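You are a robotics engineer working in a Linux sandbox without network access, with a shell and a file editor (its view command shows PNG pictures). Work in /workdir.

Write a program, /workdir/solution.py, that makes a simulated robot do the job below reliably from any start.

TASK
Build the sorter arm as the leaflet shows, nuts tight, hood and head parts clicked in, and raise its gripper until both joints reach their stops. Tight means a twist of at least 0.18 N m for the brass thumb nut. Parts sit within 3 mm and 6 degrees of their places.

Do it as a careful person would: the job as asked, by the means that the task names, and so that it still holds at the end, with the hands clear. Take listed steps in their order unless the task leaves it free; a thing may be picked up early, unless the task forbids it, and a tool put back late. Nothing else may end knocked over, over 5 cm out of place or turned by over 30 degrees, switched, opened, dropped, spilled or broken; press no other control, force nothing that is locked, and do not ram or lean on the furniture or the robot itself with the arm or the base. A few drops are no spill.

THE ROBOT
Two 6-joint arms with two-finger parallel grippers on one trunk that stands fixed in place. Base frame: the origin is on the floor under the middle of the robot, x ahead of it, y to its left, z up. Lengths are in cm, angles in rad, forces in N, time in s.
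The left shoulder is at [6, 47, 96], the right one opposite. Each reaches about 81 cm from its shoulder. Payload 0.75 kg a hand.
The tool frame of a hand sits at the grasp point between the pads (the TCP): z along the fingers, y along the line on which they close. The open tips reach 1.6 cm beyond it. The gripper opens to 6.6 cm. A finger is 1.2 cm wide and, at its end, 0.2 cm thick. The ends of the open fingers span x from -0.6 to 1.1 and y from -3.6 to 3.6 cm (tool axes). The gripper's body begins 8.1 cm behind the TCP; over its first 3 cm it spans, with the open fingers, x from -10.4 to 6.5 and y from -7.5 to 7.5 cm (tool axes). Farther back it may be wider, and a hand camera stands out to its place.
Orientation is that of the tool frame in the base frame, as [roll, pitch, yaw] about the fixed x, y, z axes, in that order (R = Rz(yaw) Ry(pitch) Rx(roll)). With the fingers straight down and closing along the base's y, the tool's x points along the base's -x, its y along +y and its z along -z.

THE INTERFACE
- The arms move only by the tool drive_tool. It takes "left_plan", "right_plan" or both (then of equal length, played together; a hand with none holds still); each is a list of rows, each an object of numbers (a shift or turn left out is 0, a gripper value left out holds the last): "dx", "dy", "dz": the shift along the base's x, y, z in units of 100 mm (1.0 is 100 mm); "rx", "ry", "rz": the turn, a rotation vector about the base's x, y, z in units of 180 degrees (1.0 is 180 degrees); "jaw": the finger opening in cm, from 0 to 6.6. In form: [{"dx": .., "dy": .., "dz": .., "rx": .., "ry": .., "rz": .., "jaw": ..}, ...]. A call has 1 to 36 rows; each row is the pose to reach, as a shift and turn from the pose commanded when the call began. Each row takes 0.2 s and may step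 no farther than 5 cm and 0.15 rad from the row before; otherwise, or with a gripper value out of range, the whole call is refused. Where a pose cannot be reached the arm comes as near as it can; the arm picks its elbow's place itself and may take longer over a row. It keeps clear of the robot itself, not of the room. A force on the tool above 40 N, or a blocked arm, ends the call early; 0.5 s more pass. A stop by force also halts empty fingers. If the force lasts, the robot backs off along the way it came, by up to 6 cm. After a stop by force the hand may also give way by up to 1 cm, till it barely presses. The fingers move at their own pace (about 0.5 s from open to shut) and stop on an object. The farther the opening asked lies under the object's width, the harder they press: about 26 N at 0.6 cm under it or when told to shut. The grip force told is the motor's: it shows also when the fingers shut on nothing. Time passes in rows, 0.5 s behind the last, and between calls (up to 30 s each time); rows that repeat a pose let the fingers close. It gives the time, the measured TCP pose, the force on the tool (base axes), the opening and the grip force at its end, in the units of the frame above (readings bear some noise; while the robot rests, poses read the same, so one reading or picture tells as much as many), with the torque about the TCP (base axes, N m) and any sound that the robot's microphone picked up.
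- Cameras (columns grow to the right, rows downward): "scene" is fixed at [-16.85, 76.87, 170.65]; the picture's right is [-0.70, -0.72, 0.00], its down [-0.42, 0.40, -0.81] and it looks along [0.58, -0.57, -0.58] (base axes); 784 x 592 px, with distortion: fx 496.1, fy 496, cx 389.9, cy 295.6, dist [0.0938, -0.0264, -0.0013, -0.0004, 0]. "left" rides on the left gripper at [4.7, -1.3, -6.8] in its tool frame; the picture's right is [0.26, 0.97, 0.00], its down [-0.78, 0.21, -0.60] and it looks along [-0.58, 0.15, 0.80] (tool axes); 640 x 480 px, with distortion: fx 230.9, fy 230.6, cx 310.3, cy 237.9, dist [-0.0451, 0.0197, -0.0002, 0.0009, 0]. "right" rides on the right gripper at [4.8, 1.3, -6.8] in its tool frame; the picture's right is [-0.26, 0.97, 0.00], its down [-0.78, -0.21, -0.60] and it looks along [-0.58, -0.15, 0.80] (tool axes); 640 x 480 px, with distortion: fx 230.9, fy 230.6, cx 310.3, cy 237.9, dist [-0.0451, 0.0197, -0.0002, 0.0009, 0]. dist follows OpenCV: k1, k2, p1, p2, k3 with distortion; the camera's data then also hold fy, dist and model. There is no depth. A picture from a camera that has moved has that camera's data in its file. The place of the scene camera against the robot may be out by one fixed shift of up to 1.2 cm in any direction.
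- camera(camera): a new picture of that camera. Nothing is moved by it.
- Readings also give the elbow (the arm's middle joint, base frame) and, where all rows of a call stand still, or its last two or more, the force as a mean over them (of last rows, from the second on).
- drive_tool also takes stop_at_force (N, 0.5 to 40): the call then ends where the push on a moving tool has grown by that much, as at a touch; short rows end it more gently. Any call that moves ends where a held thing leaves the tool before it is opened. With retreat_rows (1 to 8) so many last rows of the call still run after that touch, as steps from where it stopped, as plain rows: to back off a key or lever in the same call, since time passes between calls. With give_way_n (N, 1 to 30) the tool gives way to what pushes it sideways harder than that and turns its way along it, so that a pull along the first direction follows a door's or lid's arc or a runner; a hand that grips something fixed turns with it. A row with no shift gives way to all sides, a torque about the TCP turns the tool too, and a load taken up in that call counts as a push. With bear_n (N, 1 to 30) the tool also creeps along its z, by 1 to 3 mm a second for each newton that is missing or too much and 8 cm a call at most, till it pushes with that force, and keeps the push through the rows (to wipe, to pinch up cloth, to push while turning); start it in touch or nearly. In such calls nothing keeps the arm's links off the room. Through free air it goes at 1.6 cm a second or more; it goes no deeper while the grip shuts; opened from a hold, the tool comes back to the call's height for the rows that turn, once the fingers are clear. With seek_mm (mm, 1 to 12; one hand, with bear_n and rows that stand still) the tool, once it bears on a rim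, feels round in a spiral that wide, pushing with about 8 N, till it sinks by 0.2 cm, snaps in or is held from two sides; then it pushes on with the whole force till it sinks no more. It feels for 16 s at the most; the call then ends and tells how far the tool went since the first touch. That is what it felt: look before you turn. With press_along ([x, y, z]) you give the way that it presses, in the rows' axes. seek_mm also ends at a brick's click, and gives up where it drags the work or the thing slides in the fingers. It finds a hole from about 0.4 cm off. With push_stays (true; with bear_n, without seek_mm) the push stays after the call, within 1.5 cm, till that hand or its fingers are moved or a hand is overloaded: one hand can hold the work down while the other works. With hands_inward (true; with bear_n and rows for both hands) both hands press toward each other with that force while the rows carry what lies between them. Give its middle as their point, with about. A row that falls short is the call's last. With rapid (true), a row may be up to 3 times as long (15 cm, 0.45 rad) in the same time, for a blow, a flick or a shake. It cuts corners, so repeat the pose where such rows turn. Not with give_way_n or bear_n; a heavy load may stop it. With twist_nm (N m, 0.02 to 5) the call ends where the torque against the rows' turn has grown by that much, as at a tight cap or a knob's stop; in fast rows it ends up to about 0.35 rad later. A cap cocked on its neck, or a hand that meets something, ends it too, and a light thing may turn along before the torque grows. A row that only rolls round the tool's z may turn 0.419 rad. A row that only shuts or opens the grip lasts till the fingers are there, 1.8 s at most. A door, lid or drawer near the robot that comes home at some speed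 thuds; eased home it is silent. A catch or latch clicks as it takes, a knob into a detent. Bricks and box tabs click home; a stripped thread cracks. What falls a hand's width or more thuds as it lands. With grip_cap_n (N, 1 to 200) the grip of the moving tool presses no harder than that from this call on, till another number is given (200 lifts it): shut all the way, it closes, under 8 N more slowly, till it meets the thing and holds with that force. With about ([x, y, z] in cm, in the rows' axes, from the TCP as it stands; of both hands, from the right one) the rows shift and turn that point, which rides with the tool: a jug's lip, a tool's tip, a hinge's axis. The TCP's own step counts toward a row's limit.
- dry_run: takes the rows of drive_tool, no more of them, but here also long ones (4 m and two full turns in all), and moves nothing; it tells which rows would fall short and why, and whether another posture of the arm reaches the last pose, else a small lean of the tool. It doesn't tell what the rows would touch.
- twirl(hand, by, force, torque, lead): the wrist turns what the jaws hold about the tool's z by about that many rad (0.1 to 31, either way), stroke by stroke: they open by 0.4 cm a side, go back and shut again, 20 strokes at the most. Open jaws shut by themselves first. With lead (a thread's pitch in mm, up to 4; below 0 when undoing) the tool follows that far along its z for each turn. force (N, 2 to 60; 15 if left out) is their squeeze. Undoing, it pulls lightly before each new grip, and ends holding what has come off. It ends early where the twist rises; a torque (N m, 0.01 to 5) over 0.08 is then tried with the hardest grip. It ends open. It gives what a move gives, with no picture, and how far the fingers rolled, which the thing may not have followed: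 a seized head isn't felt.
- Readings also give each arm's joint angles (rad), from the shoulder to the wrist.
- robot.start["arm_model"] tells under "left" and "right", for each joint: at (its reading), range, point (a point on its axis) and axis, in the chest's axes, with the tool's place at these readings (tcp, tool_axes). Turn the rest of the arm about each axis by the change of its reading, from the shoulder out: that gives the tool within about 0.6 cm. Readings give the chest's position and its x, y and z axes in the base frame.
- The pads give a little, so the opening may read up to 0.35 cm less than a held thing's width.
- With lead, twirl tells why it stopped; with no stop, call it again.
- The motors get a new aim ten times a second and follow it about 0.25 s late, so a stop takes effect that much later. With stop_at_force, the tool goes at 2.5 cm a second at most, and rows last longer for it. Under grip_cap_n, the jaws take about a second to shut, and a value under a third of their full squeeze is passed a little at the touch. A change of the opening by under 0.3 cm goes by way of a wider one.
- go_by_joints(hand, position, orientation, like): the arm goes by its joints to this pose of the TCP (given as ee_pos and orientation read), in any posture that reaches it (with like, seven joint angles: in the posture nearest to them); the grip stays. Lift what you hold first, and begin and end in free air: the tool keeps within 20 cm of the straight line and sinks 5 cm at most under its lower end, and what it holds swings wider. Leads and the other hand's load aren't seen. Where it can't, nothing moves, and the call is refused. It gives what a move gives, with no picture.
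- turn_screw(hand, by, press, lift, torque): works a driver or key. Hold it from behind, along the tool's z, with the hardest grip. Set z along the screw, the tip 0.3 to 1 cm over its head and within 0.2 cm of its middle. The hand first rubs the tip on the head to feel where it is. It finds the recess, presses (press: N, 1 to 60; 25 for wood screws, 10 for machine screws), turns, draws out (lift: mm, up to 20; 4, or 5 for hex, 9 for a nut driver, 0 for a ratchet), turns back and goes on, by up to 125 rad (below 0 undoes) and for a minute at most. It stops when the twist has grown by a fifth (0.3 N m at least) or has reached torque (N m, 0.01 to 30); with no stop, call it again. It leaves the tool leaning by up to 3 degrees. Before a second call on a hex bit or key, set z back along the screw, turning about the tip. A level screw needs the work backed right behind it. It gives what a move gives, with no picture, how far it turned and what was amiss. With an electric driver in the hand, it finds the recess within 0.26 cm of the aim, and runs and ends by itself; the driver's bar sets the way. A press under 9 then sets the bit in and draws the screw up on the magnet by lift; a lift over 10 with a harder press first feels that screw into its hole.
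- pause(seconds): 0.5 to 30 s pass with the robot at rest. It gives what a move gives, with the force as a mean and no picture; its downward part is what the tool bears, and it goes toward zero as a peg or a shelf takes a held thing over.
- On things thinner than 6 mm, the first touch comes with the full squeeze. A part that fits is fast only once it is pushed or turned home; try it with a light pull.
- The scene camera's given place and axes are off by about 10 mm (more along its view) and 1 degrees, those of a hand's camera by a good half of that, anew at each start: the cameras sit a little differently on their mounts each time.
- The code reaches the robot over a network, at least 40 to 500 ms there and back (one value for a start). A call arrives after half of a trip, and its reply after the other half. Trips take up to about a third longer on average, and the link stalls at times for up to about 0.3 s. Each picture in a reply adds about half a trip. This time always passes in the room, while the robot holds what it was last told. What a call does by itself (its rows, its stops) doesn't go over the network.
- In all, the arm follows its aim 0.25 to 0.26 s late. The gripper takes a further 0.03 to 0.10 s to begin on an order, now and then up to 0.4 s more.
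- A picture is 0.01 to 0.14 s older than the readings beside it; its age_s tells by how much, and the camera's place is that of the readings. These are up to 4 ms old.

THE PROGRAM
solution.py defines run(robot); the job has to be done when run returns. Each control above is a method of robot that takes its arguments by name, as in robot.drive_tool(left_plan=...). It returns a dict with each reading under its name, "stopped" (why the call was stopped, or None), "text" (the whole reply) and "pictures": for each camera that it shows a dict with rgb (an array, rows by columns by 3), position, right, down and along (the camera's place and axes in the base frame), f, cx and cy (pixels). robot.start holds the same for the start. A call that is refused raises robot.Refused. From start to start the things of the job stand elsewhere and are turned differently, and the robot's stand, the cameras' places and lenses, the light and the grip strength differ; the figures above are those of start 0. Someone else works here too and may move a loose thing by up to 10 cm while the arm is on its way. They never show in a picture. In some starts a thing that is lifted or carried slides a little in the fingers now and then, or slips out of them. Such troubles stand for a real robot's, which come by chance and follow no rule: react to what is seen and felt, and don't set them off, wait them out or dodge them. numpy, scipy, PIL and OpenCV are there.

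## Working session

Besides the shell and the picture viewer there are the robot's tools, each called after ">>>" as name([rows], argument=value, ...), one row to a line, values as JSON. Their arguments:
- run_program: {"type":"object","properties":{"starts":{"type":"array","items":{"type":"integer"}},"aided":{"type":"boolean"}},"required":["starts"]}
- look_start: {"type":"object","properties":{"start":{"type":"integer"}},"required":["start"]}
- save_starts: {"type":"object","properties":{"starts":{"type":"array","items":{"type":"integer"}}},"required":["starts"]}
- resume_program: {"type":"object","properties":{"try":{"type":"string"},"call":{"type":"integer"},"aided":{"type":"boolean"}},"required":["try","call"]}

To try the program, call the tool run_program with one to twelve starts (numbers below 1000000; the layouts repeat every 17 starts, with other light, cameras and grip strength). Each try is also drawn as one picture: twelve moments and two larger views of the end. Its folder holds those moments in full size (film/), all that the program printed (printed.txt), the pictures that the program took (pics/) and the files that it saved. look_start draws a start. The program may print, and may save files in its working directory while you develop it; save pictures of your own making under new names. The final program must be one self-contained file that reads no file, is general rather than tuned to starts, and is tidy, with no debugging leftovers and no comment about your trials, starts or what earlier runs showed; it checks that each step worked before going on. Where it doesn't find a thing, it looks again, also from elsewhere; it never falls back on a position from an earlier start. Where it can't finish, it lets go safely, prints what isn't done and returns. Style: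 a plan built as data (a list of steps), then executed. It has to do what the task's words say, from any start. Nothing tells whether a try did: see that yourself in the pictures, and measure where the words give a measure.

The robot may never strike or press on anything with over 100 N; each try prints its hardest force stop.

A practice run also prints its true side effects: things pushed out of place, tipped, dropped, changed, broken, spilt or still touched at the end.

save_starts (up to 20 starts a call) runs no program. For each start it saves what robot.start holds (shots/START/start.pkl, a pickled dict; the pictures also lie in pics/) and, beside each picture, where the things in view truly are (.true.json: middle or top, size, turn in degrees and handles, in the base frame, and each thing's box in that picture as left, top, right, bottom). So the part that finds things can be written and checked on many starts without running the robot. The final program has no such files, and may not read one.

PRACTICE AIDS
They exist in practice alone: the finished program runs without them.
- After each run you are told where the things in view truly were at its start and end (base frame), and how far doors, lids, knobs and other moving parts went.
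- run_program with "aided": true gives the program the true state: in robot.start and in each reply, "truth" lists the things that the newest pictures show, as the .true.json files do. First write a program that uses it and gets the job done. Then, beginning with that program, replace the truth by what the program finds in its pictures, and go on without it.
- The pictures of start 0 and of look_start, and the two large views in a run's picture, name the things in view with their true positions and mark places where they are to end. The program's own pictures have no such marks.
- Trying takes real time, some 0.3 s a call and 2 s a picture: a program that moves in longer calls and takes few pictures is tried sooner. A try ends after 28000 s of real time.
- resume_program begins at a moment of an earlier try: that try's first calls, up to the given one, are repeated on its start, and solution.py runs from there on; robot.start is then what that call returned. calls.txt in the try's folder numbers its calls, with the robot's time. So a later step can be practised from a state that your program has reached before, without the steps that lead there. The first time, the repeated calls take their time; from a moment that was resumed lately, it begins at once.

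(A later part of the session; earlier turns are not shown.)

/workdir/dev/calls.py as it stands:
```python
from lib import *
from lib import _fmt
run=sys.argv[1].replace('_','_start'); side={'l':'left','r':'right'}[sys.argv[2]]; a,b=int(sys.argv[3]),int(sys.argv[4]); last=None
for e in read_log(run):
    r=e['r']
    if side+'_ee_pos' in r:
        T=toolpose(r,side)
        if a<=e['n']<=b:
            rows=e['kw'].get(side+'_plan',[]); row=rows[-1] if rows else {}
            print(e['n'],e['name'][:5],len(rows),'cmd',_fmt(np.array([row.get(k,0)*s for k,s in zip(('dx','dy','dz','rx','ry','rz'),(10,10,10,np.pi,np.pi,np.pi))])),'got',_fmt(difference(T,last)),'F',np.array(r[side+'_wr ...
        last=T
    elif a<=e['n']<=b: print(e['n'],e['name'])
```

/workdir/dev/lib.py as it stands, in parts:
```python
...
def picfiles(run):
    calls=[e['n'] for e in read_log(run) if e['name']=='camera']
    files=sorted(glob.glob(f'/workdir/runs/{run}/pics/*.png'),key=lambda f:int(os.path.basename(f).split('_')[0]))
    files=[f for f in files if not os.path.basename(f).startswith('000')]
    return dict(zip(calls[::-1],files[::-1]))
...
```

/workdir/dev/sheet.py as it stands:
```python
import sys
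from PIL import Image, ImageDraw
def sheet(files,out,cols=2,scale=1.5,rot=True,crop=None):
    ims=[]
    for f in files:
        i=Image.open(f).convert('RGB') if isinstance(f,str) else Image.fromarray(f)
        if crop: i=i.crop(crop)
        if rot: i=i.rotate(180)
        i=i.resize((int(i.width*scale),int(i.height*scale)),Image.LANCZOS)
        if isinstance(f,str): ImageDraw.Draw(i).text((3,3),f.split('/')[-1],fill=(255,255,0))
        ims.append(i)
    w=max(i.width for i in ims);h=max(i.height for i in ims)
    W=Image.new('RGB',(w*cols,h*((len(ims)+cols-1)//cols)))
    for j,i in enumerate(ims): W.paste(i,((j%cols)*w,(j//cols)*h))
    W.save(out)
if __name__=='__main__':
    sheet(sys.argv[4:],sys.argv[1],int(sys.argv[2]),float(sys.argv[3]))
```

```bash
cd /workdir; cat src/f_world.py
```

```text
# ---------------------------------------------------------------- what is on the desk

HALF_TURN, PINCH = pose(axes=rot_z(math.pi)), pose((0, 0, 1.0))


@dataclass(eq=False)
class Thing:
    solid: Solid
    frame: np.ndarray
    kind: Kind = None
    seat: Seat = None
    sureness: float = 0.0
    surprises: int = 0


def clearance(solid, frame, things, within=2.5):
    return min([within] + [gap_between(solid, inv(thing.frame) @ frame, thing.solid, within) for thing in things])


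def tipped_over(kind, frame, turn):
    """The part's pose after that turn about its core."""
    return pose(apply(frame, kind.core), rot(turn) @ frame[:3, :3]) @ pose(-kind.core)


def levelled(kind, frame):
    return tipped_over(kind, frame, np.cross(frame[:3, 2], UP) / np.sinc(tilt_of(frame) / math.pi))


class View:
    """A hand camera's picture, with the arm's readings at that moment."""

    def __init__(self, arm, data, tint):
        self.arm, self.angles, self.gap = arm, arm.angles, round(arm.gap, 2)
        self.picture = Picture(data, tint)

    @property
    def eye(self):
        return self.arm.tool_at(self.angles) @ self.arm.mount

    def blockers(self, things=()):
        into = inv(self.eye)
        return [(fingers(self.gap), inv(self.arm.mount))] + [(thing.solid, into @ thing.frame) for thing in things]

    def onto(self, pixels, height):
        """Where the pixels' rays meet a level plane."""
        eye = self.eye
        rays = self.picture.rays(pixels) @ eye[:3, :3].T
        return eye[:3, 3] + rays * ((height - eye[2, 3]) / np.minimum(rays[:, 2:], -1e-3))


def fit_mount(view):
    """The camera's place on the hand, from the outline of the fingers."""
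    mount = view.arm.mount
    fits = [Fit(view.picture, fingers(view.gap), inv(shifted(mount, (x, 0, z))), inv(mount), [0.6] * 3 + [0.005] * 3,
                search=36, reaches=(12, 10, 8, 5, 3)) for x in (-0.4, 0.4) for z in (-0.7, 0, 0.7)]
    return max(fits, key=lambda fit: fit.score)


def base_guesses(view, count=8):
    """Places on the desk at which the base's orange pieces would best cover the picture's orange."""
    orange = cv2.GaussianBlur(view.picture.looks(ORANGE), (0, 0), 5)
    orange = np.minimum(orange, 0.3) - 0.5 * np.minimum(cv2.GaussianBlur(orange, (0, 0), 18), 0.3)
    marks = np.array([middle for middle, material in zip(BASE.middles, BASE.materials) if material == ORANGE])
    marks = np.r_[marks, rectangle((PAD_X - 2, PAD_X + 2), (FRONT_Y - 1, FRONT_Y + 1), 1.9)]
    places = np.array([(x, y, DESK + FEET) for x in np.arange(25, 66, 1.2) for y in np.arange(-25, 32, 1.2)])
    into, found = inv(view.eye), []
    for yaw in np.arange(0, 360, 6) * DEG:
        points = apply(into, (places[:, None] + marks @ rot_z(yaw).T).reshape(-1, 3))
        pixels = view.picture.pixels(ideal_of(points)).reshape(len(places), -1, 2)
        scores = (sample(orange, pixels) * view.picture.shows(points).reshape(len(places), -1)).sum(1)
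        found += [(scores[k], pose(places[k], rot_z(yaw))) for k in np.argsort(-scores)[:12]]
    guesses = []
    for _, frame in sorted(found, key=lambda item: -item[0]):
        if all(norm(difference(frame, other) * (1, 1, 1, 0, 0, 12)) > 2.4 for other in guesses):
            guesses.append(frame)
            if len(guesses) == count:
                break
    return guesses


def blobs(view, colour, blockers, threshold):
    """Middle (px) and area (px) of each patch of that colour which the known things don't explain."""
    look = cv2.GaussianBlur(view.picture.looks(colour), (0, 0), 1.0)
    mask = cv2.morphologyEx((look > threshold).astype(np.uint8), cv2.MORPH_OPEN, np.ones((3, 3), np.uint8))
    rows, columns = np.nonzero(mask[::2, ::2])
    if len(rows):
        known = np.zeros(mask[::2, ::2].shape, np.uint8)
        known[rows, columns] = cast_all(blockers, view.picture.rays(2 * np.c_[columns, rows]))[2] >= 0
        mask[cv2.dilate(cv2.resize(known, mask.shape[::-1], interpolation=cv2.INTER_NEAREST), np.ones((7, 7), np.uint8)) > 0] = 0
    mask = cv2.morphologyEx(mask, cv2.MORPH_CLOSE, np.ones((5, 5), np.uint8))
    _, _, stats, middles = cv2.connectedComponentsWithStats(mask)
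    return [(middle, stat[4]) for middle, stat in zip(middles[1:], stats[1:]) if stat[4] >= 20]


def fit_loose(view, kind, frame, blockers, spread, search=0, reaches=(4, 3, 2), start=np.zeros(6)):
    """Fits a part that lies about; spread is along and about the desk's axes. Gives the fit and the part's pose."""
    eye = view.eye
    hinge = inv(eye) @ pose(apply(frame, kind.core))
    distance = norm(hinge[:3, 3])
    fit = Fit(view.picture, kind.solid, inv(eye) @ frame, hinge, spread, blockers, search, reaches, min(3.0, max(1.5, 45 / distance)), start)
    return fit, eye @ fit.frame


def turn_fits(view, kind, pixel, floor, blockers, keep=3):
    """The best fits of a part that stands upright on the floor behind that pixel, turned in any way."""
    eye, trials = view.eye, []
    place = view.onto(pixel, floor + kind.core[2])[0]
    distance = norm(place - eye[:3, 3])
    search = int(min(24, 300 / distance))
    for yaw in np.arange(0, 360 / kind.folds, 15) * DEG:
        frame = pose(place, rot_z(yaw)) @ pose(-kind.core)
        outline = Outline(view.picture, kind.solid, inv(eye) @ frame, blockers, 110 / distance)
        if np.count_nonzero(outline.telling) > 8:
            trials.append((outline.best_shift(view.picture, inv(eye) @ frame, search)[1], frame))
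    trials.sort(key=lambda trial: -trial[0])
    return [fit_loose(view, kind, frame, blockers, [2, 2, 0.4, 0.04, 0.04, 0.3], search, (4, 3, 3, 2)) for _, frame in trials[:keep]]


def colour_lead(view, solid, frames, blockers):
    """How much better (-1 to 1) the first of two poses explains the colours where the two would look different."""
    frames = [inv(view.eye) @ frame for frame in frames]
    corners = view.picture.pixels(ideal_of(np.concatenate([apply(frame, solid.corners) for frame in frames])))
    low, high = np.clip([corners.min(0), corners.max(0)], 0, view.picture.size - 1)
    pixels = np.stack(np.meshgrid(*np.linspace(low, high, 60).T), -1).reshape(-1, 2)
    rays = view.picture.rays(pixels)
    materials = [np.where(which == 0, material, NOTHING) for _, material, which in (cast_all([(solid, frame), *blockers], rays) for frame in frames)]
    differ = materials[0] != materials[1]
    matches = np.full((2, len(pixels)), 0.5)
    for colour in LOOKS.keys() & set(solid.materials):
        look = np.minimum(sample(view.picture.looks(colour), pixels[None])[0], 1)
        matches = np.where(np.equal(materials, colour), look, matches)
    return float((matches[0] - matches[1])[differ].sum() / (np.count_nonzero(differ) + 40))


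class Bench:
    """The robot's arms and all that is known about the things in front of them."""

    def __init__(self, robot):
        self.robot = robot
        self.arms = [Arm(robot, 'left'), Arm(robot, 'right')]
        self.calibration = Calibration(self.arms)
        self.tints = {'left': [], 'right': []}
        self.base = Thing(BASE, self.calibration.base())
        self.parts, self.mistakes, self.setbacks = [], [], []
        self.landmarks, self.shares = BASE, np.zeros(2)

    @property
    def desk(self):
        return self.calibration.base()[2, 3] - FEET

    @property
    def clicks(self):
        return sum(arm.clicks for arm in self.arms)

    def loose(self, kind):
        return [part for part in self.parts if part.kind is kind and not part.seat]

    def part_in(self, seat):
        return next((part for part in self.parts if part.seat is seat), None)

    def grudge(self, arm, line):
        """The cost of doing something again with an arm and a direction that met with trouble in this step."""
        return 0.7 * sum(failed is arm and line @ other > 0.9 for failed, other in self.setbacks)

    def missing(self):
        return [kind for kind in KINDS.values() if sum(part.kind is kind for part in self.parts) < kind.number]

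    def look(self, arm, wide=False):
        """Takes a picture. Wide ones, which mostly show the desk, tell the camera's colour cast."""
        data, tints = self.robot.camera(camera=arm.side)['pictures'][arm.side], self.tints[arm.side]
        view = View(arm, data, None if wide or not tints else np.median(tints, axis=0))
        if wide:
            tints.append(view.picture.tint)
        if arm.held:
            arm.held.frame = arm.tool @ arm.in_hand
        mark('look')  # dev
        return view

    def move_base(self, frame):
        for part in self.parts:
            if part.seat:
                part.frame = frame @ inv(self.base.frame) @ part.frame
        self.base.frame = frame

    def renew_landmarks(self):
        """The parts that are in place help to find the base."""
        seated = [part for part in self.parts if part.seat and part.kind.colour != GLASS]
        self.landmarks = Solid(self.base.solid.pieces + [
            piece for part in seated for piece in moved(inv(self.base.frame) @ part.frame, part.solid.pieces)])

    def move_joints(self, shares):
        """Takes the kit's arm, with the parts in its head, to be raised by these shares of its joints' ranges."""
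        base = self.base.frame
        for part in filter(None, map(self.part_in, HEAD_POCKETS)):
            part.frame = base @ lifted(shares)[1] @ inv(base @ lifted(self.shares)[1]) @ part.frame
        self.shares, self.base.solid = shares, base_solid(shares)
        self.renew_landmarks()

    def sight_head(self, view):
        """Finds how far the kit's arm is raised; gives the head's distance from its end position (infinite if it isn't seen)."""
        base = inv(view.eye) @ self.base.frame
        head = Solid(forearm_pieces() + [piece for seat in HEAD_POCKETS if self.part_in(seat)
                                         for piece in moved(seat.frame, KINDS[seat.kind].solid.pieces)])

        def fit_at(shares):
            guess = base @ lifted(np.array(shares))[1]
            return Fit(view.picture, head, guess, guess @ pose(HEAD_MIDDLE), [1.5, 0.5, 1.5, 0.01, 0.05, 0.025], view.blockers(), 27, (8, 6, 4, 3, 2))

        fit = fit_at(self.shares)
        if fit.score < 0.5:
            fit = max([fit, *map(fit_at, itertools.product(np.linspace(0, 1, 7), np.linspace(0, 1, 4)))], key=lambda each: each.evidence)
        keep('head', view, fit)  # dev
        if fit.score < 0.35 or fit.found < 15:
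            return math.inf
        seen = inv(base) @ fit.frame @ pose(HEAD_MIDDLE)

        def misfit(shares):
            return difference(seen, lifted(np.array(shares))[1] @ pose(HEAD_MIDDLE))[[0, 2, 4]] * (1, 1, 8)

        self.move_joints(np.array(min(itertools.product(np.linspace(0, 1, 41), repeat=2), key=lambda shares: norm(misfit(shares)))))
        note(' head', fit.score, fit.found, self.shares * JOINT_RANGES / DEG, misfit((1, 1)), joints_now())  # dev
        return norm(misfit((1, 1)) * (0.3, 1, 0.5))

    def accept_base(self, view, fit):
        sighted = self.calibration.update(view.arm, view.angles, fit)
        self.move_base(view.eye @ sighted)

    def search_base(self, view):
        """Looks for the base anywhere in the picture."""
        fits = []
        for frame in base_guesses(view):
            guess = inv(view.eye) @ frame
            fits.append(Fit(view.picture, BASE, guess, guess, [2, 2, 2, 0.08, 0.08, 0.1], view.blockers(),
                            search=10, reaches=(10, 8, 6, 5, 4, 3, 2)))
        fit = max(fits, key=lambda each: each.found)
        if fit.score < 0.4 or fit.found < 50:
            return None
        self.calibration.restart_base(view.eye @ fit.frame)
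        self.accept_base(view, fit)
        return fit

    def fit_base(self, view):
        """Fits the base near its known place; it looks wider only if much of it should show and doesn't."""
        guess, hinge = inv(view.eye) @ self.calibration.base(), inv(view.arm.mount)
        blockers = view.blockers([part for part in self.parts if part.kind.colour == GLASS or not part.seat])
        spread = np.array([1, 1, 1, 0.05, 0.05, 0.05])
        fit = Fit(view.picture, self.landmarks, guess, hinge, 0.25 * spread, blockers)
        for search, reaches in ((21, (10, 8, 6, 4, 3, 2)), (39, (12, 10, 8, 6, 4, 3, 2))):
            if fit.score < 0.6 and fit.count > 80:
                wider = Fit(view.picture, self.landmarks, guess, hinge, 0.8 * spread, blockers, search, reaches)
                fit = wider if wider.score > min(0.45, fit.score + 0.25) and wider.found > 1.15 * fit.found else fit
        keep('base', view, fit)  # dev
        return fit if max(fit.score, fit.merit - 0.08) > 0.33 and fit.found > 12 else None

    def sight_base(self, view):
        """Refines the calibration by a picture taken in free air."""
        fit = self.fit_base(view)
        if fit:
            surprise = norm(difference(view.eye @ fit.frame, self.calibration.base()) * (1, 1, 0, 0, 0, 15))
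            if self.parts and surprise > 0.6:
                self.calibration.loosen_base(0.3 * surprise)
            self.accept_base(view, fit)
        return fit

    def near(self, view, place, radius, things):
        """The things that may hide something at that place."""
        eye = view.eye[:3, 3]
        line = np.linspace(eye, place, 12)
        return [thing for thing in things if thing.solid.distance(apply(inv(thing.frame), line), radius + 2).min() < radius + 2]

    def spots(self, views, colour, known, reach, threshold):
        """Patches of a colour within the working area, grouped by place: lists of (area, view, pixel)."""
        groups = []
        for view in views:
            for pixel, area in blobs(view, colour, view.blockers(known), threshold):
                place = view.onto(pixel, self.desk + 1.8)[0]
                ahead, aside = np.abs(place - self.base.frame[:3, 3])[:2]
                size = area * (norm(place - view.eye[:3, 3]) / view.picture.focal) ** 2
                if ahead < reach and aside < reach + 49 and 0.8 < size < 70:
                    group = next((group for middle, group in groups if norm(middle - place) < 2.0), None)
                    if group is None:
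                        groups.append((place, group := []))
                    group.append((area, view, pixel))
        return [(place, sorted(group, key=lambda spot: -spot[0])) for place, group in groups]

    def weigh(self, views, kind, frame, known):
        """How well a part at that pose agrees with all the views, and the pose refined by them."""
        merits, weights, steps = [0.3], [25.0], [np.zeros(6)]
        for view in views:
            core = apply(frame, kind.core)
            if view.picture.shows(apply(inv(view.eye), core[None]))[0] and norm(core - view.eye[:3, 3]) < 48:
                blockers = view.blockers(self.near(view, core, kind.radius, known))
                fit, found = fit_loose(view, kind, frame, blockers, [0.3, 0.3, 0.3, 0.04, 0.04, 0.05], 4, (3, 2))
                merits.append(fit.merit)
                weights.append(fit.count)
                steps.append(difference(found, frame))
        step = np.average(steps, axis=0, weights=np.array(weights) * np.array(merits) ** 3)
        return np.average(merits, weights=weights), nudged(frame, step)

    def candidates(self, views, kinds, known, reach, threshold):
        """Each way to read a patch in the views as one of these kinds of part: (merit, part), the best first."""
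        found = []
        for colour in {kind.colour for kind in kinds}:
            for place, group in self.spots(views, colour, known, reach, threshold):
                for kind in (kind for kind in kinds if kind.colour == colour):
                    fits = [each for _, view, pixel in group[:2] for each in turn_fits(
                        view, kind, pixel, self.desk + 0.4, view.blockers(self.near(view, place, kind.radius, known)))]
                    frames = [frame for fit, frame in sorted(fits, key=lambda each: -each[0].merit)[:4] if fit.merit > 0.35]
                    tried = []
                    for frame in frames + [frame @ HALF_TURN for frame in frames[:kind.folds == 1]]:
                        if all(norm(difference(frame, other) * (1, 1, 1, 3, 3, 3)) > 0.7 for other in tried):
                            tried.append(frame)
                            merit, frame = self.weigh(views, kind, frame, known)
                            merit -= 0.1 * sum(other is kind and norm(at - frame[:3, 3]) < 1.5 for other, at in self.mistakes)
                            found.append((merit, Thing(kind.solid, frame, kind)))
        return sorted(found, key=lambda each: -each[0])

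    def take_stock(self, views, reach=21):
        """Adds the parts that the views show and that aren't known yet; no two of them share a place on the desk."""
        for threshold in (0.5, 0.35, 0.65):
            for merit, part in self.candidates(views, self.missing(), [self.base] + self.parts, reach, threshold):
                beside = [Thing(other.solid, raised(other.frame, part.frame[2, 3] - other.frame[2, 3])) for other in self.parts]
                if merit > 0.4 and part.kind in self.missing() and clearance(part.solid, part.frame, beside) > -0.2:
                    self.parts.append(part)

    def fit_part(self, view, part, frame, slack):
        """Fits a part within about slack (cm) of that pose. It stands level unless the picture says otherwise."""
        kind = part.kind
        others = [thing for thing in [self.base] + self.parts if thing is not part]
        blockers = view.blockers(self.near(view, apply(frame, kind.core), kind.radius, others))
        turn = 0.03 + 0.08 * slack
        starts = [np.array([0, 0, z * min(slack, 0.5), 0, 0, yaw * turn]) for z, yaw in ((0, 0), (1, 0), (-1, 0), (0, 1), (0, -1))]

        def best(guess, tipping):
            spread = [slack, slack, 0.15 + 0.3 * slack, tipping, tipping, turn]
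            fits = [fit_loose(view, kind, guess, blockers, spread, 0, (4, 3, 2))]
            fits += [fit_loose(view, kind, guess, blockers, spread, int(10 + 24 * slack), (8, 6, 4, 3, 2), start) for start in starts]
            return max(fits, key=lambda each: each[0].evidence)

        fit, found = best(levelled(kind, frame), 0.012)
        guesses = [found, frame]
        if slack > 1 and fit.merit < 0.75:
            guesses += [tipped_over(kind, found, 20 * DEG * rot_z(heading)[0]) for heading in np.arange(0, 360, 60) * DEG]
        tipped, tipped_frame = max((best(guess, turn) for guess in guesses), key=lambda each: each[0].evidence)
        lead = (tipped.evidence - fit.evidence) / max(fit.count, 1)
        if tilt_of(tipped_frame) > 2.5 * DEG and lead > (0.1 if tilt_of(frame) < 8 * DEG else -0.04):
            return tipped, tipped_frame
        return fit, found

    def sight_part(self, view, part, slack):
        fit, frame = self.fit_part(view, part, part.frame, slack)
        keep('part', view, fit)  # dev
        if fit.merit < 0.25:
            return None
        part.frame = frame
        return fit

    def check_turn(self, view, part, fit):
        """Weighs whether a part that was just sighted lies the other way round, and if so turns it in the mind."""
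        if part.kind.folds == 1:
            other, frame = self.fit_part(view, part, part.frame @ HALF_TURN, 0.3)
            part.sureness += fit.evidence - other.evidence + 30 * colour_lead(view, part.solid, (part.frame, frame), view.blockers())
            note(' turn', fit.merit, other.merit, fit.evidence, other.evidence)  # dev
            if part.sureness < 0:
                part.frame, part.sureness = frame, -part.sureness
                raise Trouble('it lies the other way round')

    def sight_held(self, view):
        """Fits the part in the fingers. It stays close to how it was gripped unless the picture shows that it slid."""
        arm, into = view.arm, inv(view.arm.mount)
        blockers = view.blockers(self.near(view, arm.held.frame[:3, 3], arm.held.kind.radius, [self.base]))

        def fit_within(search, shift, turn):
            spread = shift, 0.05, shift, min(turn, 0.03), turn, max(0.03, 0.5 * turn)
            return Fit(view.picture, arm.held.solid, into @ arm.gripped, into @ PINCH, spread, blockers, search, (8, 6, 4, 3, 2))

        fit = firm = fit_within(0, 0.15, 0.008)
        for search, shift, turn in ((0, 0.3, 0.1), (12, 0.3, 0.1), (30, 0.6, 0.25)):
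            if fit.merit < (0.6 if search else 0.85):
                wider = fit_within(search, shift, turn)
                fit = wider if wider.evidence > fit.evidence + 0.1 * fit.count + 3 else fit
        keep('held', view, fit)  # dev
        fit.level = int(fit is not firm)  # dev
        if fit.merit > 0.3:
            arm.in_hand = arm.mount @ fit.frame
            arm.held.frame = arm.tool @ arm.in_hand
            if fit is not firm:
                arm.gripped = arm.in_hand
        return fit
```

```bash
cd /workdir; cat src/e_arm.py; sed -n 1,195p src/c_models.py | grep -n "Grip\|Seat\|class\|KINDS" | head -60
```

```text
# ---------------------------------------------------------------- the arms

class Trouble(Exception):
    """A step didn't go as planned."""


class Arm:
    """One arm. Poses are those of the true fingers; errors holds what the joint readings leave out:
    six joint offsets, a shift of the shoulder and a shift of the tool."""

    MAX_STRETCH, MAX_BIAS = 60.25, np.array([0.35, 0.35, 0.45, 0.02, 0.02, 0.02])

    def __init__(self, robot, side):
        self.robot, self.side = robot, side
        self.sign = 1 if side == 'left' else -1
        self.chain = Chain((6, 47 * self.sign, 96), -self.sign)
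        self.errors = np.zeros(12)
        self.held = self.grasp = self.in_hand = self.gripped = None
        self.bias, self.clicks = np.zeros(6), 0
        self.take(robot.start)
        self.aim = self.order = self.sense = self.command = None
        data = robot.start['pictures'][side]
        left, _, right = np.linalg.svd(np.array([data['right'], data['down'], data['along']], float).T)
        self.mount = inv(self.reading) @ pose(data['position'], left @ right)
        self.relax()

    def take(self, reply):
        def value(name):
            return reply[f'{self.side}_{name}']
        self.reply = reply
        self.reading = pose(value('ee_pos'), Rotation.from_euler('xyz', value('orientation')).as_matrix())
        self.angles = self.chain.inverse(self.reading, np.array(value('joint angles'))[[0, 1, 3, 4, 5, 6]])
        self.gap, self.force = value('finger_gap'), np.array(value('wrist_force'))
        self.twist = -float(self.reading[:3, 2] @ value('torque'))
        heard = str(reply.get('heard'))
        self.clicks += heard.count('snap') - heard.count('pop')

    def hold(self, part, grasp, in_hand):
        self.held, self.grasp, self.in_hand, self.gripped = part, grasp, in_hand, in_hand

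    def relax(self, angles=None):
        """Lets the arm rest where it is (or at these angles) without pushing, and fixes the commanded pose there."""
        self.aim, self.sense = self.angles if angles is None else angles, np.zeros(6)
        self.order = self.order_for(self.aim)
        self.command = self.pose_for(self.order)
        try:
            self.take(self.robot.go_by_joints(
                hand=self.side, position=self.command[:3, 3].tolist(), like=self.reply[f'{self.side}_joint angles'],
                orientation=Rotation.from_matrix(self.command[:3, :3]).as_euler('xyz').tolist()))
            fixed = not self.reply['stopped']
        except self.robot.Refused:
            fixed = False
        if not fixed:
            self.command = self.reading

    def order_for(self, angles):
        """The joint order that brings the readings to these angles, against sag and friction."""
        reach = norm((self.chain.links(angles)[1][3] - self.chain.shoulder)[:2])
        friction = np.array([0.0022, 0.003 + 0.00024 * reach, 0.006, 0.002, 0.0025, 0.0025])
        order = angles + friction * self.sense - (0, 0.00042 * reach, 0.008 + 0.006 * ramp(angles[2], 1.1, 0.7), 0, 0, 0)
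        order[2] = max(order[2], ELBOW_SKEW + 0.06)
        return order

    def tool_at(self, angles, errors=None):
        errors = self.errors if errors is None else errors
        return shifted(self.chain.forward(angles + errors[:6]), errors[6:9]) @ pose(errors[9:])

    @property
    def tool(self):
        return self.tool_at(self.angles)

    def angles_for(self, tool):
        """The readings at which the fingers have this pose, or None if it is out of reach."""
        tool = shifted(tool @ pose(-self.errors[9:]), -self.errors[6:9])
        angles = self.chain.inverse(tool) - self.errors[:6]
        bend = angles[2] - ELBOW_SKEW
        inside = (angles > JOINT_LOW).all() and (angles < JOINT_HIGH).all() and angles[4] > 0.15 and bend > 0.13
        return angles if inside and self.chain.stretch(tool) < self.MAX_STRETCH else None

    def pose_for(self, order):
        return nudged(self.chain.forward(order), self.bias)

    def rows_through(self, orders, pace):
        """Poses that lead through the joint orders in steps of at most pace (cm)."""
        poses, last = [], self.order
        for order in orders:
            for count in itertools.count(1):
                leg = [self.pose_for(q) for q in np.linspace(last, order, count + 1)]
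                steps = [difference(b, a) for a, b in zip(leg, leg[1:])]
                if all(norm(step[:3]) < pace and norm(step[3:]) < min(0.125, 0.06 * pace) for step in steps):
                    break
            poses += leg[1:]
            last = order
        return poses

    def send(self, poses, jaw=None, **options):
        """Plays the poses; gives the reason if the robot stopped on the way."""
        for first in range(0, len(poses), 36):
            rows = []
            for goal in poses[first:first + 36]:
                step = difference(goal, self.command) / (10, 10, 10, math.pi, math.pi, math.pi)
                rows.append(dict(zip(('dx', 'dy', 'dz', 'rx', 'ry', 'rz'), step.tolist()), **({} if jaw is None else {'jaw': jaw})))
            self.take(self.robot.drive_tool(**{self.side + '_plan': rows}, **options))
            self.command = goal
            stopped = self.reply['stopped'] or 'hand out of reach' in self.reply['text'] and f'the {self.side} arm fell short'
            if stopped:
                self.relax()
                return stopped
        return None

    def follow(self, path, pace=3.0, free=True, jaw=None, **options):
        """Drives the readings along a path of joint angles. In free air the remaining error is learnt."""
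        orders = []
        for angles in path:
            self.sense = np.where(np.abs(angles - self.aim) > 0.0015, np.sign(angles - self.aim), self.sense)
            self.aim = angles
            orders.append(self.order_for(angles))
        poses = self.rows_through(orders, pace)
        self.order = orders[-1]
        stopped = self.send(poses + poses[-1:], jaw, **options)
        if free and not stopped and self.force[2] > 13:
            self.relax()
            return f'something is in the way of the {self.side} hand'
        if free and not stopped:
            error = np.clip(difference(self.reading, self.chain.forward(self.aim)), -self.MAX_BIAS, self.MAX_BIAS)
            self.bias = np.clip(self.bias - 0.45 * error, -self.MAX_BIAS, self.MAX_BIAS)
        return stopped

    def line(self, *goals):
        """Joint angles along straight lines from the aim through the goals."""
        path, last = [], self.tool_at(self.aim)
        for goal in goals:
            step = difference(goal, last)
            count = int(max(norm(step[:3]) / 1.2, norm(step[3:]) / 0.1)) + 1
            path += [self.angles_for(nudged(last, step * (k + 1) / count)) for k in range(count)]
            last = goal
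        if path[-1] is None:
            raise Trouble(f'the {self.side} arm does not reach')
        return [angles for angles in path if angles is not None]

    def glide(self, *goals, pace=1.25, **options):
        return self.follow(self.line(*goals), pace, **options)

    def aloft(self, tool, back=0.0):
        """Joint angles for the tool, drawn toward the shoulder by back or as far as its reach asks."""
        inward = unit((self.chain.shoulder - tool[:3, 3]) * (1, 1, 0))
        postures = (self.angles_for(shifted(tool, distance * inward)) for distance in np.arange(back, 40, 0.3))
        return next((angles for angles in postures if angles is not None), None)

    def rise(self, height):
        angles = self.aloft(raised(self.tool, height))
        if angles is None:
            raise Trouble(f'the {self.side} arm does not reach')
        return self.glide(self.tool_at(angles))

    def settle(self, goal, tolerance=0.08, tries=3):
        """Comes down on the goal again and again, so that friction acts alike, till the fingers are there."""
        for _ in range(tries):
            error = difference(self.tool, goal)
            if norm(error[:2]) < tolerance and abs(error[2]) < 2.5 * tolerance and norm(error[3:]) < 0.15 * tolerance:
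                break
            top = raised(goal, 1.0)
            top = top if self.angles_for(top) is not None else goal
            stopped = self.glide(top, goal)
            if stopped:
                raise Trouble(stopped)

    def touch_down(self, goal, deepest):
        """Goes down, from a little above the goal's height to deepest below it, till something bears the hand."""
        unloaded = self.force[2]
        for depth in np.arange(0, deepest + 0.3, 0.4):
            stopped = self.glide(raised(goal, -depth), pace=0.6, free=False)
            lag = self.tool[2, 3] - goal[2, 3] + depth
            if stopped or lag > 0.7 or lag > 0.1 and self.force[2] > unloaded + 3:
                return True
        return False

    @property
    def rolled(self):
        return self.chain.sign * self.aim[5]

    def roll(self, angle, rest=2, **options):
        """Turns the last joint alone (above 0: clockwise as the hand sees it)."""
        count = int(abs(angle) / 0.4) + 1
        poses = [self.command @ pose(axes=rot_z(angle * (k + 1) / count)) for k in range(count)]
        step = np.array([0, 0, 0, 0, 0, self.chain.sign * angle])
        self.aim, self.order = self.aim + step, self.order + step
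        return self.send(poses + poses[-1:] * rest, **options)

    def grip(self, jaw, squeeze=200):
        self.send([self.command] * 3, float(min(jaw, WIDE_OPEN)), grip_cap_n=squeeze)


class Calibration:
    """A Kalman filter over both arms' errors and the base's place (x, y, z, yaw), fed with sightings of the base."""

    ARM_SPREAD = [0.02, 0.02, 0.02, 0.05, 0.05, 0.05, 0.5, 0.5, 0.5, 0.1, 0.1, 0.1]
    WOBBLE = np.array([0.08, 0.08, 0.08, 0.003, 0.003, 0.003])

    def __init__(self, arms):
        self.arms = arms
        self.state = np.r_[arms[0].errors, arms[1].errors, 0, 0, DESK + FEET, 0]
        self.covariance = np.diag(np.r_[self.ARM_SPREAD, self.ARM_SPREAD, 1, 1, 0.1, 1] ** 2)

    def base(self, state=None):
        x, y, z, yaw = (self.state if state is None else state)[24:]
        return pose((x, y, z), rot_z(yaw))

    def restart_base(self, frame):
        for index, value, spread in ((24, frame[0, 3], 10), (25, frame[1, 3], 10), (27, yaw_of(frame), 0.5)):
            self.state[index] = value
            self.covariance[index] = self.covariance[:, index] = 0
            self.covariance[index, index] = spread ** 2

    def loosen_base(self, distance):
        self.covariance[24:, 24:] += np.diag((distance * np.array([1, 1, 0, 0.06])) ** 2)

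    def update(self, arm, angles, fit):
        """Takes in a fit of the base; gives the likeliest pose of the base in that camera's frame."""
        first = 12 * self.arms.index(arm)

        def sighted(values):
            eye = arm.tool_at(angles, values[first:first + 12]) @ pose(values[28:31], rot(values[31:])) @ arm.mount
            return inv(eye) @ self.base(values[:28])

        def misfit(values):
            return difference(inv(fit.hinge) @ sighted(values) @ inv(fit.frame) @ fit.hinge, np.eye(4))

        start = values = np.r_[self.state, np.zeros(6)]
        covariance = np.diag(np.r_[np.zeros(24), 0.02, 0.02, 0, 0.0005, self.WOBBLE] ** 2)
        covariance[:28, :28] += self.covariance
        for _ in range(3):
            error = misfit(values)
            slopes = np.array([(misfit(values + 1e-5 * axis) - error) / 1e-5 for axis in np.eye(34)]).T
            gain = covariance @ slopes.T @ np.linalg.inv(slopes @ covariance @ slopes.T + 4 * np.linalg.inv(fit.information))
            values = start - gain @ (error + slopes @ (start - values))
        self.state, self.covariance = values[:28], (covariance - gain @ slopes @ covariance)[:28, :28]
        for number, each in enumerate(self.arms):
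            each.errors = self.state[12 * number:12 * number + 12]
        return sighted(values)
136:@dataclass(frozen=True)
137:class Grip:
147:class Kind:
157:KINDS = {kind.name: kind for kind in (
158:    Kind('battery', BLUE, 2, [Grip((90,), 3.36, ((0, 0, 1.0),))]),
159:    Kind('turret servo', BLACK, 1, [Grip((0,), 1.98, ((0, -0.5, 2.0),)), Grip((90,), 5.4, ((0, 0, 1.6),)),
160:                                    Grip((0, 45, 90, 135), 1.44, ((0, 1.0, 5.15),), cost=4.0, play=0.85)]),
161:    Kind('large servo', BLACK, 1, [Grip((0,), 4.98, ((0, -0.3, 1.4), (0, -1.0, 1.4), (0, -1.6, 1.4)))], number=2),
162:    Kind('strap', ORANGE, 2, [Grip((90,), 1.78, ((0, 0, 0.08),), lean=30)], number=2),
163:    Kind('thumb nut', BRASS, 36, [Grip((0, 30, 60, 90, 120, 150), 2.54, ((0, 0, 0.45),), lean=15)], number=2),
164:    Kind('servo board', GREEN, 1, [Grip((0,), 1.8, ((0, 0, 0.5),)), Grip((90,), 1.58, ((0, 0, 0.5),))]),
165:    Kind('hood', GLASS, 2, [Grip((90,), 4.8, tuple((x, 0, 2.0) for x in (0, -2.0, 2.0, -2.7, 2.7)))]),
166:    Kind('wrist servo', BLACK, 1, [Grip((0,), 1.5, ((0, 0, 1.2),)), Grip((90,), 3.6, ((0, 0, 1.4),), cost=1.0)]),
167:    Kind('wrist camera', YELLOW, 1, [Grip((90,), 2.56, ((0, 0, 2.4),))]),
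168:    Kind('claw', BLACK, 1, [Grip((90,), 3.08, ((0, 0, 0.9),))]))}
171:@dataclass(frozen=True)
172:class Seat:
187:BATTERY_BAY = Seat('battery', (11.76, FRONT_Y, BOARD_TOP), 0.81, 0.4)
188:TURRET_POCKET = Seat('turret servo', (-15.35, 0, BOARD_TOP), 1.9, 0.7)
189:CRADLES = [Seat('large servo', (TURRET_X, ARM_Y + s * 5.25, DECK_TOP), 1.22, 0.4, 90 + s * 90) for s in (1, -1)]
190:STRAP_POSTS = [Seat('strap', (TURRET_X, ARM_Y + s * POST_Y, POST_TOP), 1.25, 0.45) for s in (1, -1)]
191:STUDS = [Seat('thumb nut', (TURRET_X - POST_X, ARM_Y + s * POST_Y, POST_TOP + 0.6), 0.65, 0.8, threaded=True) for s in (1, -1)]
192:BOARD_PINS = Seat('servo board', (PAD_X, FRONT_Y, 2.4), 0.47, 0.25)
193:HOOD_PAD = Seat('hood', (PAD_X, FRONT_Y, BOARD_TOP), 2.5, 0.3, clicks=True)
194:HEAD_POCKETS = [Seat(kind, (x, ARM_Y, HEAD_TOP), 0.68, 0.35, clicks=True)
```

```bash
cd /workdir/runs/031_start219; ls; grep -n "TROUBLE\|relay\|stock\|MARK trouble" notes.txt | cut -c1-170; tail -75 notes.txt | cut -c1-150
```

```text
calls.txt
ck
film
film.png
fits.pkl
log.pkl
notes.txt
pics
printed.txt
solution.py
2:22 stock 13
15:48 battery right 180/20 9.68 relay
18:62 TROUBLE battery in its bay the base is not where it was
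20:70 battery right -0/20 9.65 relay
46:140 large servo left -90/10 3.47 relay
47:143 TROUBLE large servo 2 in its cradle the large servo is not where it was
49:153 stock 13
50:153 large servo left -90/0 3.49 relay
88:249 TROUBLE thumb nut 1 on its stud the thumb nut lies tilted
205:424 thumb nut left 90/0 6.47 relay
207:433 TROUBLE thumb nut 2 on its stud the thumb nut slipped out of the fingers
209:443 stock 13
210:443 thumb nut left 120/10 6.82 relay
217:459 TROUBLE thumb nut 2 on its stud the fingers do not get round the thumb nut
219:461 thumb nut left 150/10 6.71 relay
226:476 TROUBLE thumb nut 2 on its stud the fingers do not get round the thumb nut
228:478 thumb nut left 180/10 6.68 relay
235:493 TROUBLE thumb nut 2 on its stud the fingers do not get round the thumb nut
237:495 thumb nut left -30/10 6.67 relay
244:511 TROUBLE thumb nut 2 on its stud the fingers do not get round the thumb nut
246:513 thumb nut left -0/10 6.66 relay
253:528 TROUBLE thumb nut 2 on its stud the fingers do not get round the thumb nut
255:530 thumb nut left 60/10 6.66 relay
262:548 TROUBLE thumb nut 2 on its stud the fingers do not get round the thumb nut
264:550 thumb nut left -90/10 6.66 relay
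272:569 TROUBLE thumb nut 2 on its stud the fingers did not close on the thumb nut
418   tight -2.091 lag -0.035 tw 0.202 2.43 [0.40 -0.20 -0.10] [-1.36 0.24 -0.46]
419   tight -2.060 lag -0.034 tw 0.220 2.43 [0.20 0.30 -0.80] [-1.32 0.26 -0.47]
420   tight -2.033 lag -0.037 tw 0.249 2.43 [0.30 -0.10 0.50] [-1.22 0.29 -0.46]
421   tight -2.007 lag -0.041 tw 0.288 2.44 [-0.40 1.60 -0.40] [-1.13 0.35 -0.37]
424 MARK 10 step
424 thumb nut left 90/0 6.47 relay
431  at 0.79 [-0.5 -0.0 1.7|0.3 -0.4 0.0]
433 TROUBLE thumb nut 2 on its stud the thumb nut slipped out of the fingers
433 MARK 10 trouble
443 stock 13
443 thumb nut left 120/10 6.82 relay
449    ! stopped in row 3 (left hand): the force on the tool passed its limit at 48 N (the readings are from after the stop); the commanded pose is no
451  at 0.77 [1.3 0.3 -10.2|0.0 -0.2 2.1]
453    ! stopped in row 3 (left hand): the force on the tool passed its limit at 41 N (the readings are from after the stop); the commanded pose is no
455  at 0.78 [0.7 0.8 -10.5|0.0 -0.4 1.7]
457    ! stopped in row 3 (left hand): the force on the tool passed its limit at 42 N (the readings are from after the stop); the commanded pose is no
459  at 0.75 [3.4 1.3 -10.3|-0.3 0.4 1.6]
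459 TROUBLE thumb nut 2 on its stud the fingers do not get round the thumb nut
459 MARK 10 trouble
461 thumb nut left 150/10 6.71 relay
466    ! stopped in row 3 (left hand): the force on the tool passed its limit at 43 N (the readings are from after the stop); the commanded pose is no
468  at 0.74 [2.3 -0.5 -10.0|-0.0 -0.4 1.9]
470    ! stopped in row 3 (left hand): the force on the tool passed its limit at 42 N (the readings are from after the stop); the commanded pose is no
472  at 0.70 [1.4 0.2 -10.1|-0.0 -0.3 1.7]
474    ! stopped in row 3 (left hand): the force on the tool passed its limit at 42 N (the readings are from after the stop); the commanded pose is no
476  at 0.77 [2.5 0.1 -10.0|0.0 0.0 1.5]
476 TROUBLE thumb nut 2 on its stud the fingers do not get round the thumb nut
476 MARK 10 trouble
478 thumb nut left 180/10 6.68 relay
483    ! stopped in row 3 (left hand): the force on the tool passed its limit at 45 N (the readings are from after the stop); the commanded pose is no
485  at 0.74 [1.4 0.2 -10.3|0.1 -0.4 1.7]
487    ! stopped in row 3 (left hand): the force on the tool passed its limit at 45 N (the readings are from after the stop); the commanded pose is no
489  at 0.77 [3.0 0.1 -9.9|0.2 0.3 1.6]
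491    ! stopped in row 3 (left hand): the force on the tool passed its limit at 41 N (the readings are from after the stop); the commanded pose is no
493  at 0.76 [1.5 -0.0 -10.1|0.0 -0.2 1.5]
493 TROUBLE thumb nut 2 on its stud the fingers do not get round the thumb nut
493 MARK 10 trouble
495 thumb nut left -30/10 6.67 relay
501    ! stopped in row 3 (left hand): the force on the tool passed its limit at 41 N (the readings are from after the stop); the commanded pose is no
503  at 0.76 [2.1 0.5 -10.0|0.1 0.1 1.7]
505    ! stopped in row 3 (left hand): the force on the tool passed its limit at 46 N (the readings are from after the stop); the commanded pose is no
507  at 0.80 [1.6 1.0 -9.9|-0.2 -0.1 1.6]
509    ! stopped in row 3 (left hand): the force on the tool passed its limit at 40 N (the readings are from after the stop); the commanded pose is no
511  at 0.77 [1.4 -0.5 -10.1|-0.1 -0.2 1.7]
511 TROUBLE thumb nut 2 on its stud the fingers do not get round the thumb nut
511 MARK 10 trouble
513 thumb nut left -0/10 6.66 relay
518    ! stopped in row 3 (left hand): the force on the tool passed its limit at 42 N (the readings are from after the stop); the commanded pose is no
520  at 0.74 [3.0 0.3 -10.0|0.3 -0.0 1.6]
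522    ! stopped in row 3 (left hand): the force on the tool passed its limit at 44 N (the readings are from after the stop); the commanded pose is no
524  at 0.77 [0.9 0.2 -10.2|0.2 -0.1 1.3]
526    ! stopped in row 3 (left hand): the force on the tool passed its limit at 44 N (the readings are from after the stop); the commanded pose is no
528  at 0.78 [2.2 -0.3 -10.0|0.0 -0.4 1.3]
528 TROUBLE thumb nut 2 on its stud the fingers do not get round the thumb nut
528 MARK 10 trouble
530 thumb nut left 60/10 6.66 relay
537    ! stopped in row 3 (left hand): the force on the tool passed its limit at 42 N (the readings are from after the stop); the commanded pose is no
539  at 0.76 [2.1 0.8 -10.2|0.1 -0.0 1.3]
541    ! stopped in row 3 (left hand): the force on the tool passed its limit at 40 N (the readings are from after the stop); the commanded pose is no
543  at 0.75 [1.3 -0.1 -10.4|0.1 -0.5 0.8]
546    ! stopped in row 3 (left hand): the force on the tool passed its limit at 43 N (the readings are from after the stop); the commanded pose is no
548  at 0.71 [2.0 -0.1 -10.3|0.2 -0.1 1.8]
548 TROUBLE thumb nut 2 on its stud the fingers do not get round the thumb nut
548 MARK 10 trouble
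550 thumb nut left -90/10 6.66 relay
557    ! stopped in row 3 (left hand): the force on the tool passed its limit at 42 N (the readings are from after the stop); the commanded pose is no
559  at 0.76 [2.3 -0.6 -10.2|0.2 0.1 1.4]
561    ! stopped in row 3 (left hand): the force on the tool passed its limit at 44 N (the readings are from after the stop); the commanded pose is no
563  at 0.73 [0.6 0.6 -10.5|0.4 -0.2 1.0]
565    ! stopped in row 3 (left hand): the force on the tool passed its limit at 43 N (the readings are from after the stop); the commanded pose is no
567  at 0.74 [1.2 0.6 -10.1|0.2 -0.3 1.7]
568  gap -1.27
569 TROUBLE thumb nut 2 on its stud the fingers did not close on the thumb nut
569 MARK 10 trouble
569 GAVE UP thumb nut 2 on its stud
```

```bash
cd /workdir/dev; cat show.py | head -40; cat ../runs/031_start219/printed.txt | tail -30 | cut -c1-250; python show.py 031_219:431 031_219:433 031_219:448 031_219:451
```

```text
from lib import *
# usage: show.py [size] run:n[:tag] ...   (n negative: from the end)
args=sys.argv[1:]; size=int(args.pop(0)) if args[0].isdigit() else 400; ims=[]; run=None
for a in args:
    p=a.split(':')
    if '_' in p[0]: run=p.pop(0).replace('_','_start'); F=read_fits(run)
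    n=int(p[0]); mode=p[1] if len(p)>1 else ''
    if n<0: n=sorted({f['n'] for f in F})[n]
    fs=[f for f in F if f['n']==n]; d=picdata(run,n); pic=Picture(d)
    items=[(f['points'],np.where((f['agree']>0.2)[:,None],(0,255,0),np.where((f['telling']>0)[:,None],(255,0,255),(0,200,255)))) for f in fs[::-1]]
    if mode=='full' or not items: im=overlay(pic,items,crop=(0,0,640,480),size=size,raw=d['rgb'])
    else:
        if 'r' in mode: items=[(items[0][0],items[0][1])]; 
        im=overlay(pic,items,crop='auto',size=size,raw=np.clip(255*(d['rgb']/255.)**0.75,0,255),pad=60 if 'w' in mode else 25)
        if 'r' in mode:
            px=pic.pixels(ideal_of(items[0][0])); pad=60 if 'w' in mode else 25; lo=px.min(0)-pad;hi=px.max(0)+pad;m=(lo+hi)/2;h=(hi-lo).max()/2
            im=overlay(pic,[],crop=(*(m-h),*(m+h)),size=size,raw=np.clip(255*(d['rgb']/255.)**0.75,0,255))
    ims.append(label(im,f"{run[-2:]}:{n} "+' '.join(f"{f['merit']:.2f}" for f in fs)))
sheet(ims,'/workdir/v/a.png',max(1,min(len(ims),1600//size)),1,False)
battery in its bay: the base is not where it was
large servo 2 in its cradle: the large servo is not where it was
thumb nut 1 on its stud: the thumb nut lies tilted
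thumb nut 2 on its stud: the thumb nut slipped out of the fingers
thumb nut 2 on its stud: the fingers do not get round the thumb nut
thumb nut 2 on its stud: the fingers do not get round the thumb nut
thumb nut 2 on its stud: the fingers do not get round the thumb nut
thumb nut 2 on its stud: the fingers do not get round the thumb nut
thumb nut 2 on its stud: the fingers do not get round the thumb nut
thumb nut 2 on its stud: the fingers do not get round the thumb nut
thumb nut 2 on its stud: the fingers did not close on the thumb nutTraceback (most recent call last):
  File "/workdir/dev/show.py", line 9, in <module>
    fs=[f for f in F if f['n']==n]; d=picdata(run,n); pic=Picture(d)
                                      ~~~~~~~^^^^^^^
  File "/workdir/dev/lib.py", line 124, in picdata
    f=picfiles(run)[n]
      ~~~~~~~~~~~~~^^^
KeyError: 433
```

View /workdir/runs/031_start219/film.png

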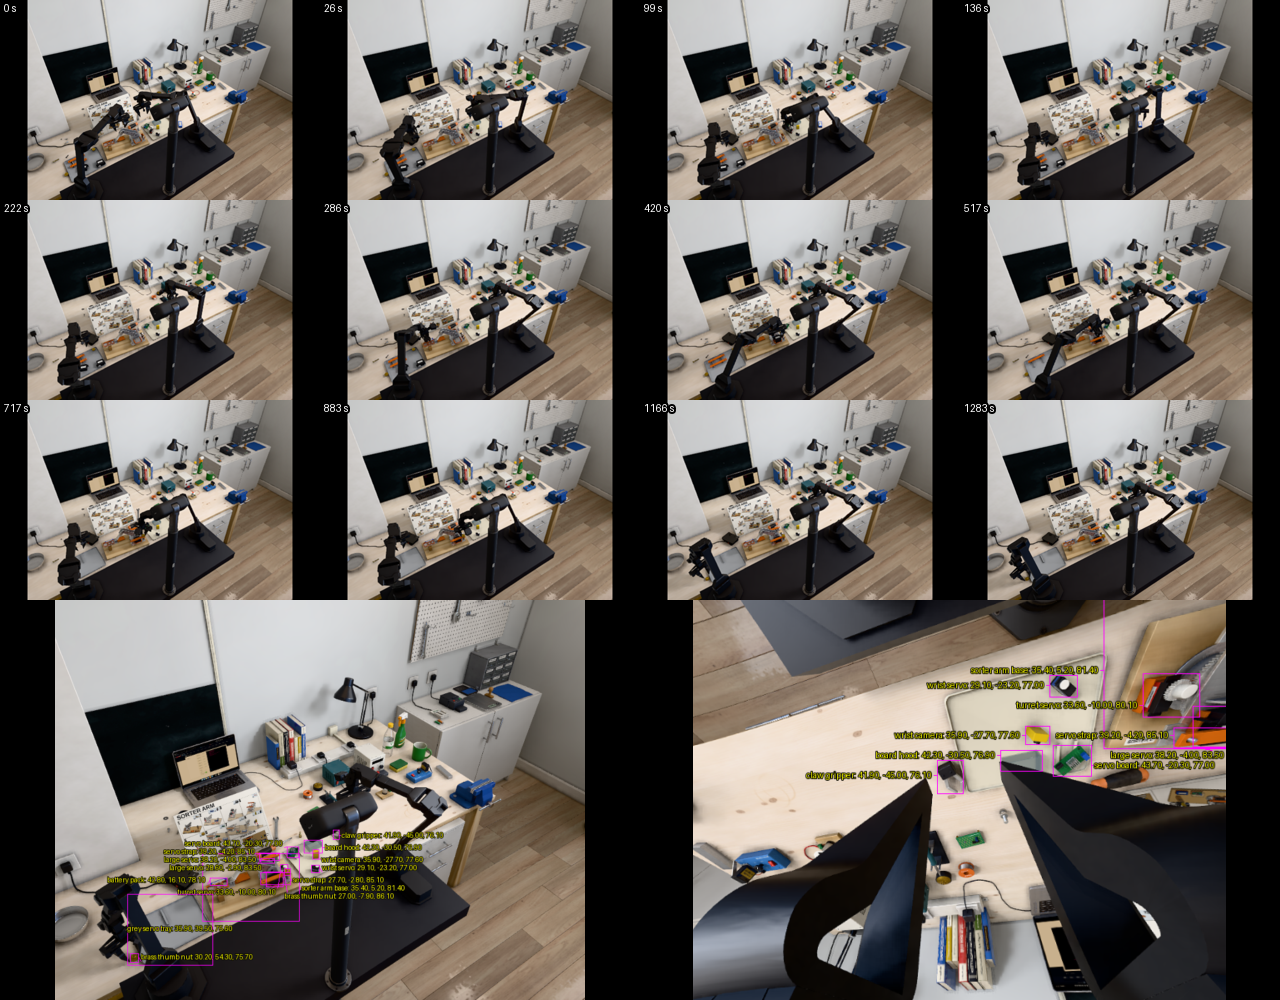

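```bash
cd /workdir/dev; python show.py 520 031_219:429:full 031_219:431:w 031_219:446:full 031_219:448:full 031_219:450:full 031_219:450:w 2>&1 | tail -1; ls ../runs/031_start219/pics | grep -E "^(42|43|44|45)" | grep png | tr '\n' ' '
```

```text
KeyError: 446
435_right.png 453_right.png 
```

```bash
cd /workdir/dev; python - <<'E'
from lib import *
print([n for n in sorted(picfiles('031_start219')) if 424<n<462])
E
python calls.py 031_219 l 424 452 | cut -c1-200
```

```text
[427, 429, 431, 434, 435, 437, 439, 441, 443, 445, 447, 451, 455, 459, 460, 461]
424 drive 0 cmd [0.0 0.0 0.0|0.0 0.0 0.0] got [0.0 0.0 0.0|0.0 0.0 0.0] F [ 0.5 -0.9  0.6] g 3.14  
425 drive 0 cmd [0.0 0.0 0.0|0.0 0.0 0.0] got [0.0 0.0 0.0|0.0 0.0 0.0] F [ 0.1 -0.8  0.6] g 3.14  
426 drive 19 cmd [89.6 143.3 -250.6|-15.4 16.3 90.4] got [89.5 142.7 -248.4|-14.8 16.2 89.9] F [-0.1  0.7  0.8] g 3.81  
427 camera
428 drive 4 cmd [-1.1 -2.5 -20.8|1.6 -0.3 -0.4] got [-1.2 -0.9 -20.9|1.7 -0.5 0.5] F [0.8 0.1 1.4] g 3.81  
429 camera
430 drive 3 cmd [-0.4 0.3 -17.5|0.2 0.2 0.3] got [-0.2 -0.3 -17.4|0.2 0.0 0.2] F [ 0.3 -0.1  0.5] g 3.81  
431 camera
432 drive 3 cmd [0.0 0.0 0.0|0.0 0.0 0.0] got [-1.0 -0.4 -1.2|-0.0 0.4 0.3] F [0.1 0.5 1.7] g 2.45 {'grip_cap_n': 200} 
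433 drive 6 cmd [5.9 2.1 46.3|0.6 -1.4 0.1] got [2.0 -0.7 40.4|0.2 -0.4 -0.0] F [ 0.4 -0.7 -3.4] g 0.0  
434 camera
435 camera
436 drive 19 cmd [-111.7 -231.4 186.7|23.4 -21.5 -88.4] got [-107.1 -227.1 187.4|22.8 -21.5 -89.2] F [ 0.3  0.3 -0.7] g 6.6  
437 camera
438 drive 17 cmd [104.0 176.9 -1.4|7.8 4.4 -90.1] got [102.4 174.5 1.7|5.7 5.0 -89.9] F [-2.2 -0.6 -0.8] g 6.6  
439 camera
440 drive 17 cmd [-101.8 27.1 -2.1|-10.1 -6.6 89.8] got [-99.5 26.7 0.7|-8.9 -6.6 88.8] F [1.3 0.5 1.2] g 6.6  
441 camera
442 drive 18 cmd [100.3 -226.6 2.4|-9.4 14.9 89.5] got [98.3 -223.7 -1.9|-8.0 14.5 90.4] F [-2.3  1.  -1.4] g 6.6  
443 camera
444 drive 17 cmd [-35.2 253.5 -190.9|-9.3 2.3 -70.3] got [-33.3 251.1 -186.5|-10.4 2.3 -69.9] F [ 0.2 -0.7  1.8] g 3.81  
445 camera
446 drive 4 cmd [-0.1 0.8 -26.5|0.4 -0.3 -0.8] got [-0.4 1.0 -25.9|0.4 -0.2 -0.8] F [-0.1 -0.1  1.1] g 3.81  
447 camera
448 drive 5 cmd [0.5 0.2 -4.5|0.0 -0.0 0.0] got [0.4 -0.2 -4.0|0.1 -0.2 -0.3] F [-0.3  0.   1.7] g 3.81  
449 drive 3 cmd [-0.1 0.4 -15.2|0.1 0.0 0.2] got [0.3 0.6 -5.9|-0.3 -0.3 -1.7] F [ 0.5 -0.7  4.8] g 3.81  stopped in row 3 (left hand): the force on the tool passed its limit at 48 N (the readings are
450 go_by 0 cmd [0.0 0.0 0.0|0.0 0.0 0.0] got [0.1 0.4 0.2|0.1 -0.1 -0.2] F [-1.   0.6  3.9] g 3.8 {'hand': 'left', 'position': [30.985628971511066, 54.446140569643546, 77.95187579719602], 'like': [-0
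451 camera
452 drive 5 cmd [-4.1 -1.5 1.6|0.1 1.0 2.0] got [0.2 0.1 5.0|0.5 0.0 2.2] F [1.1 1.  1.6] g 3.8  
```

```bash
cd /workdir/dev; python show.py 520 031_219:427:full 031_219:431:w 031_219:434:full 031_219:445:full 031_219:447:rw 031_219:451:rw 2>&1 | tail -1
```

```text
(no output)
```

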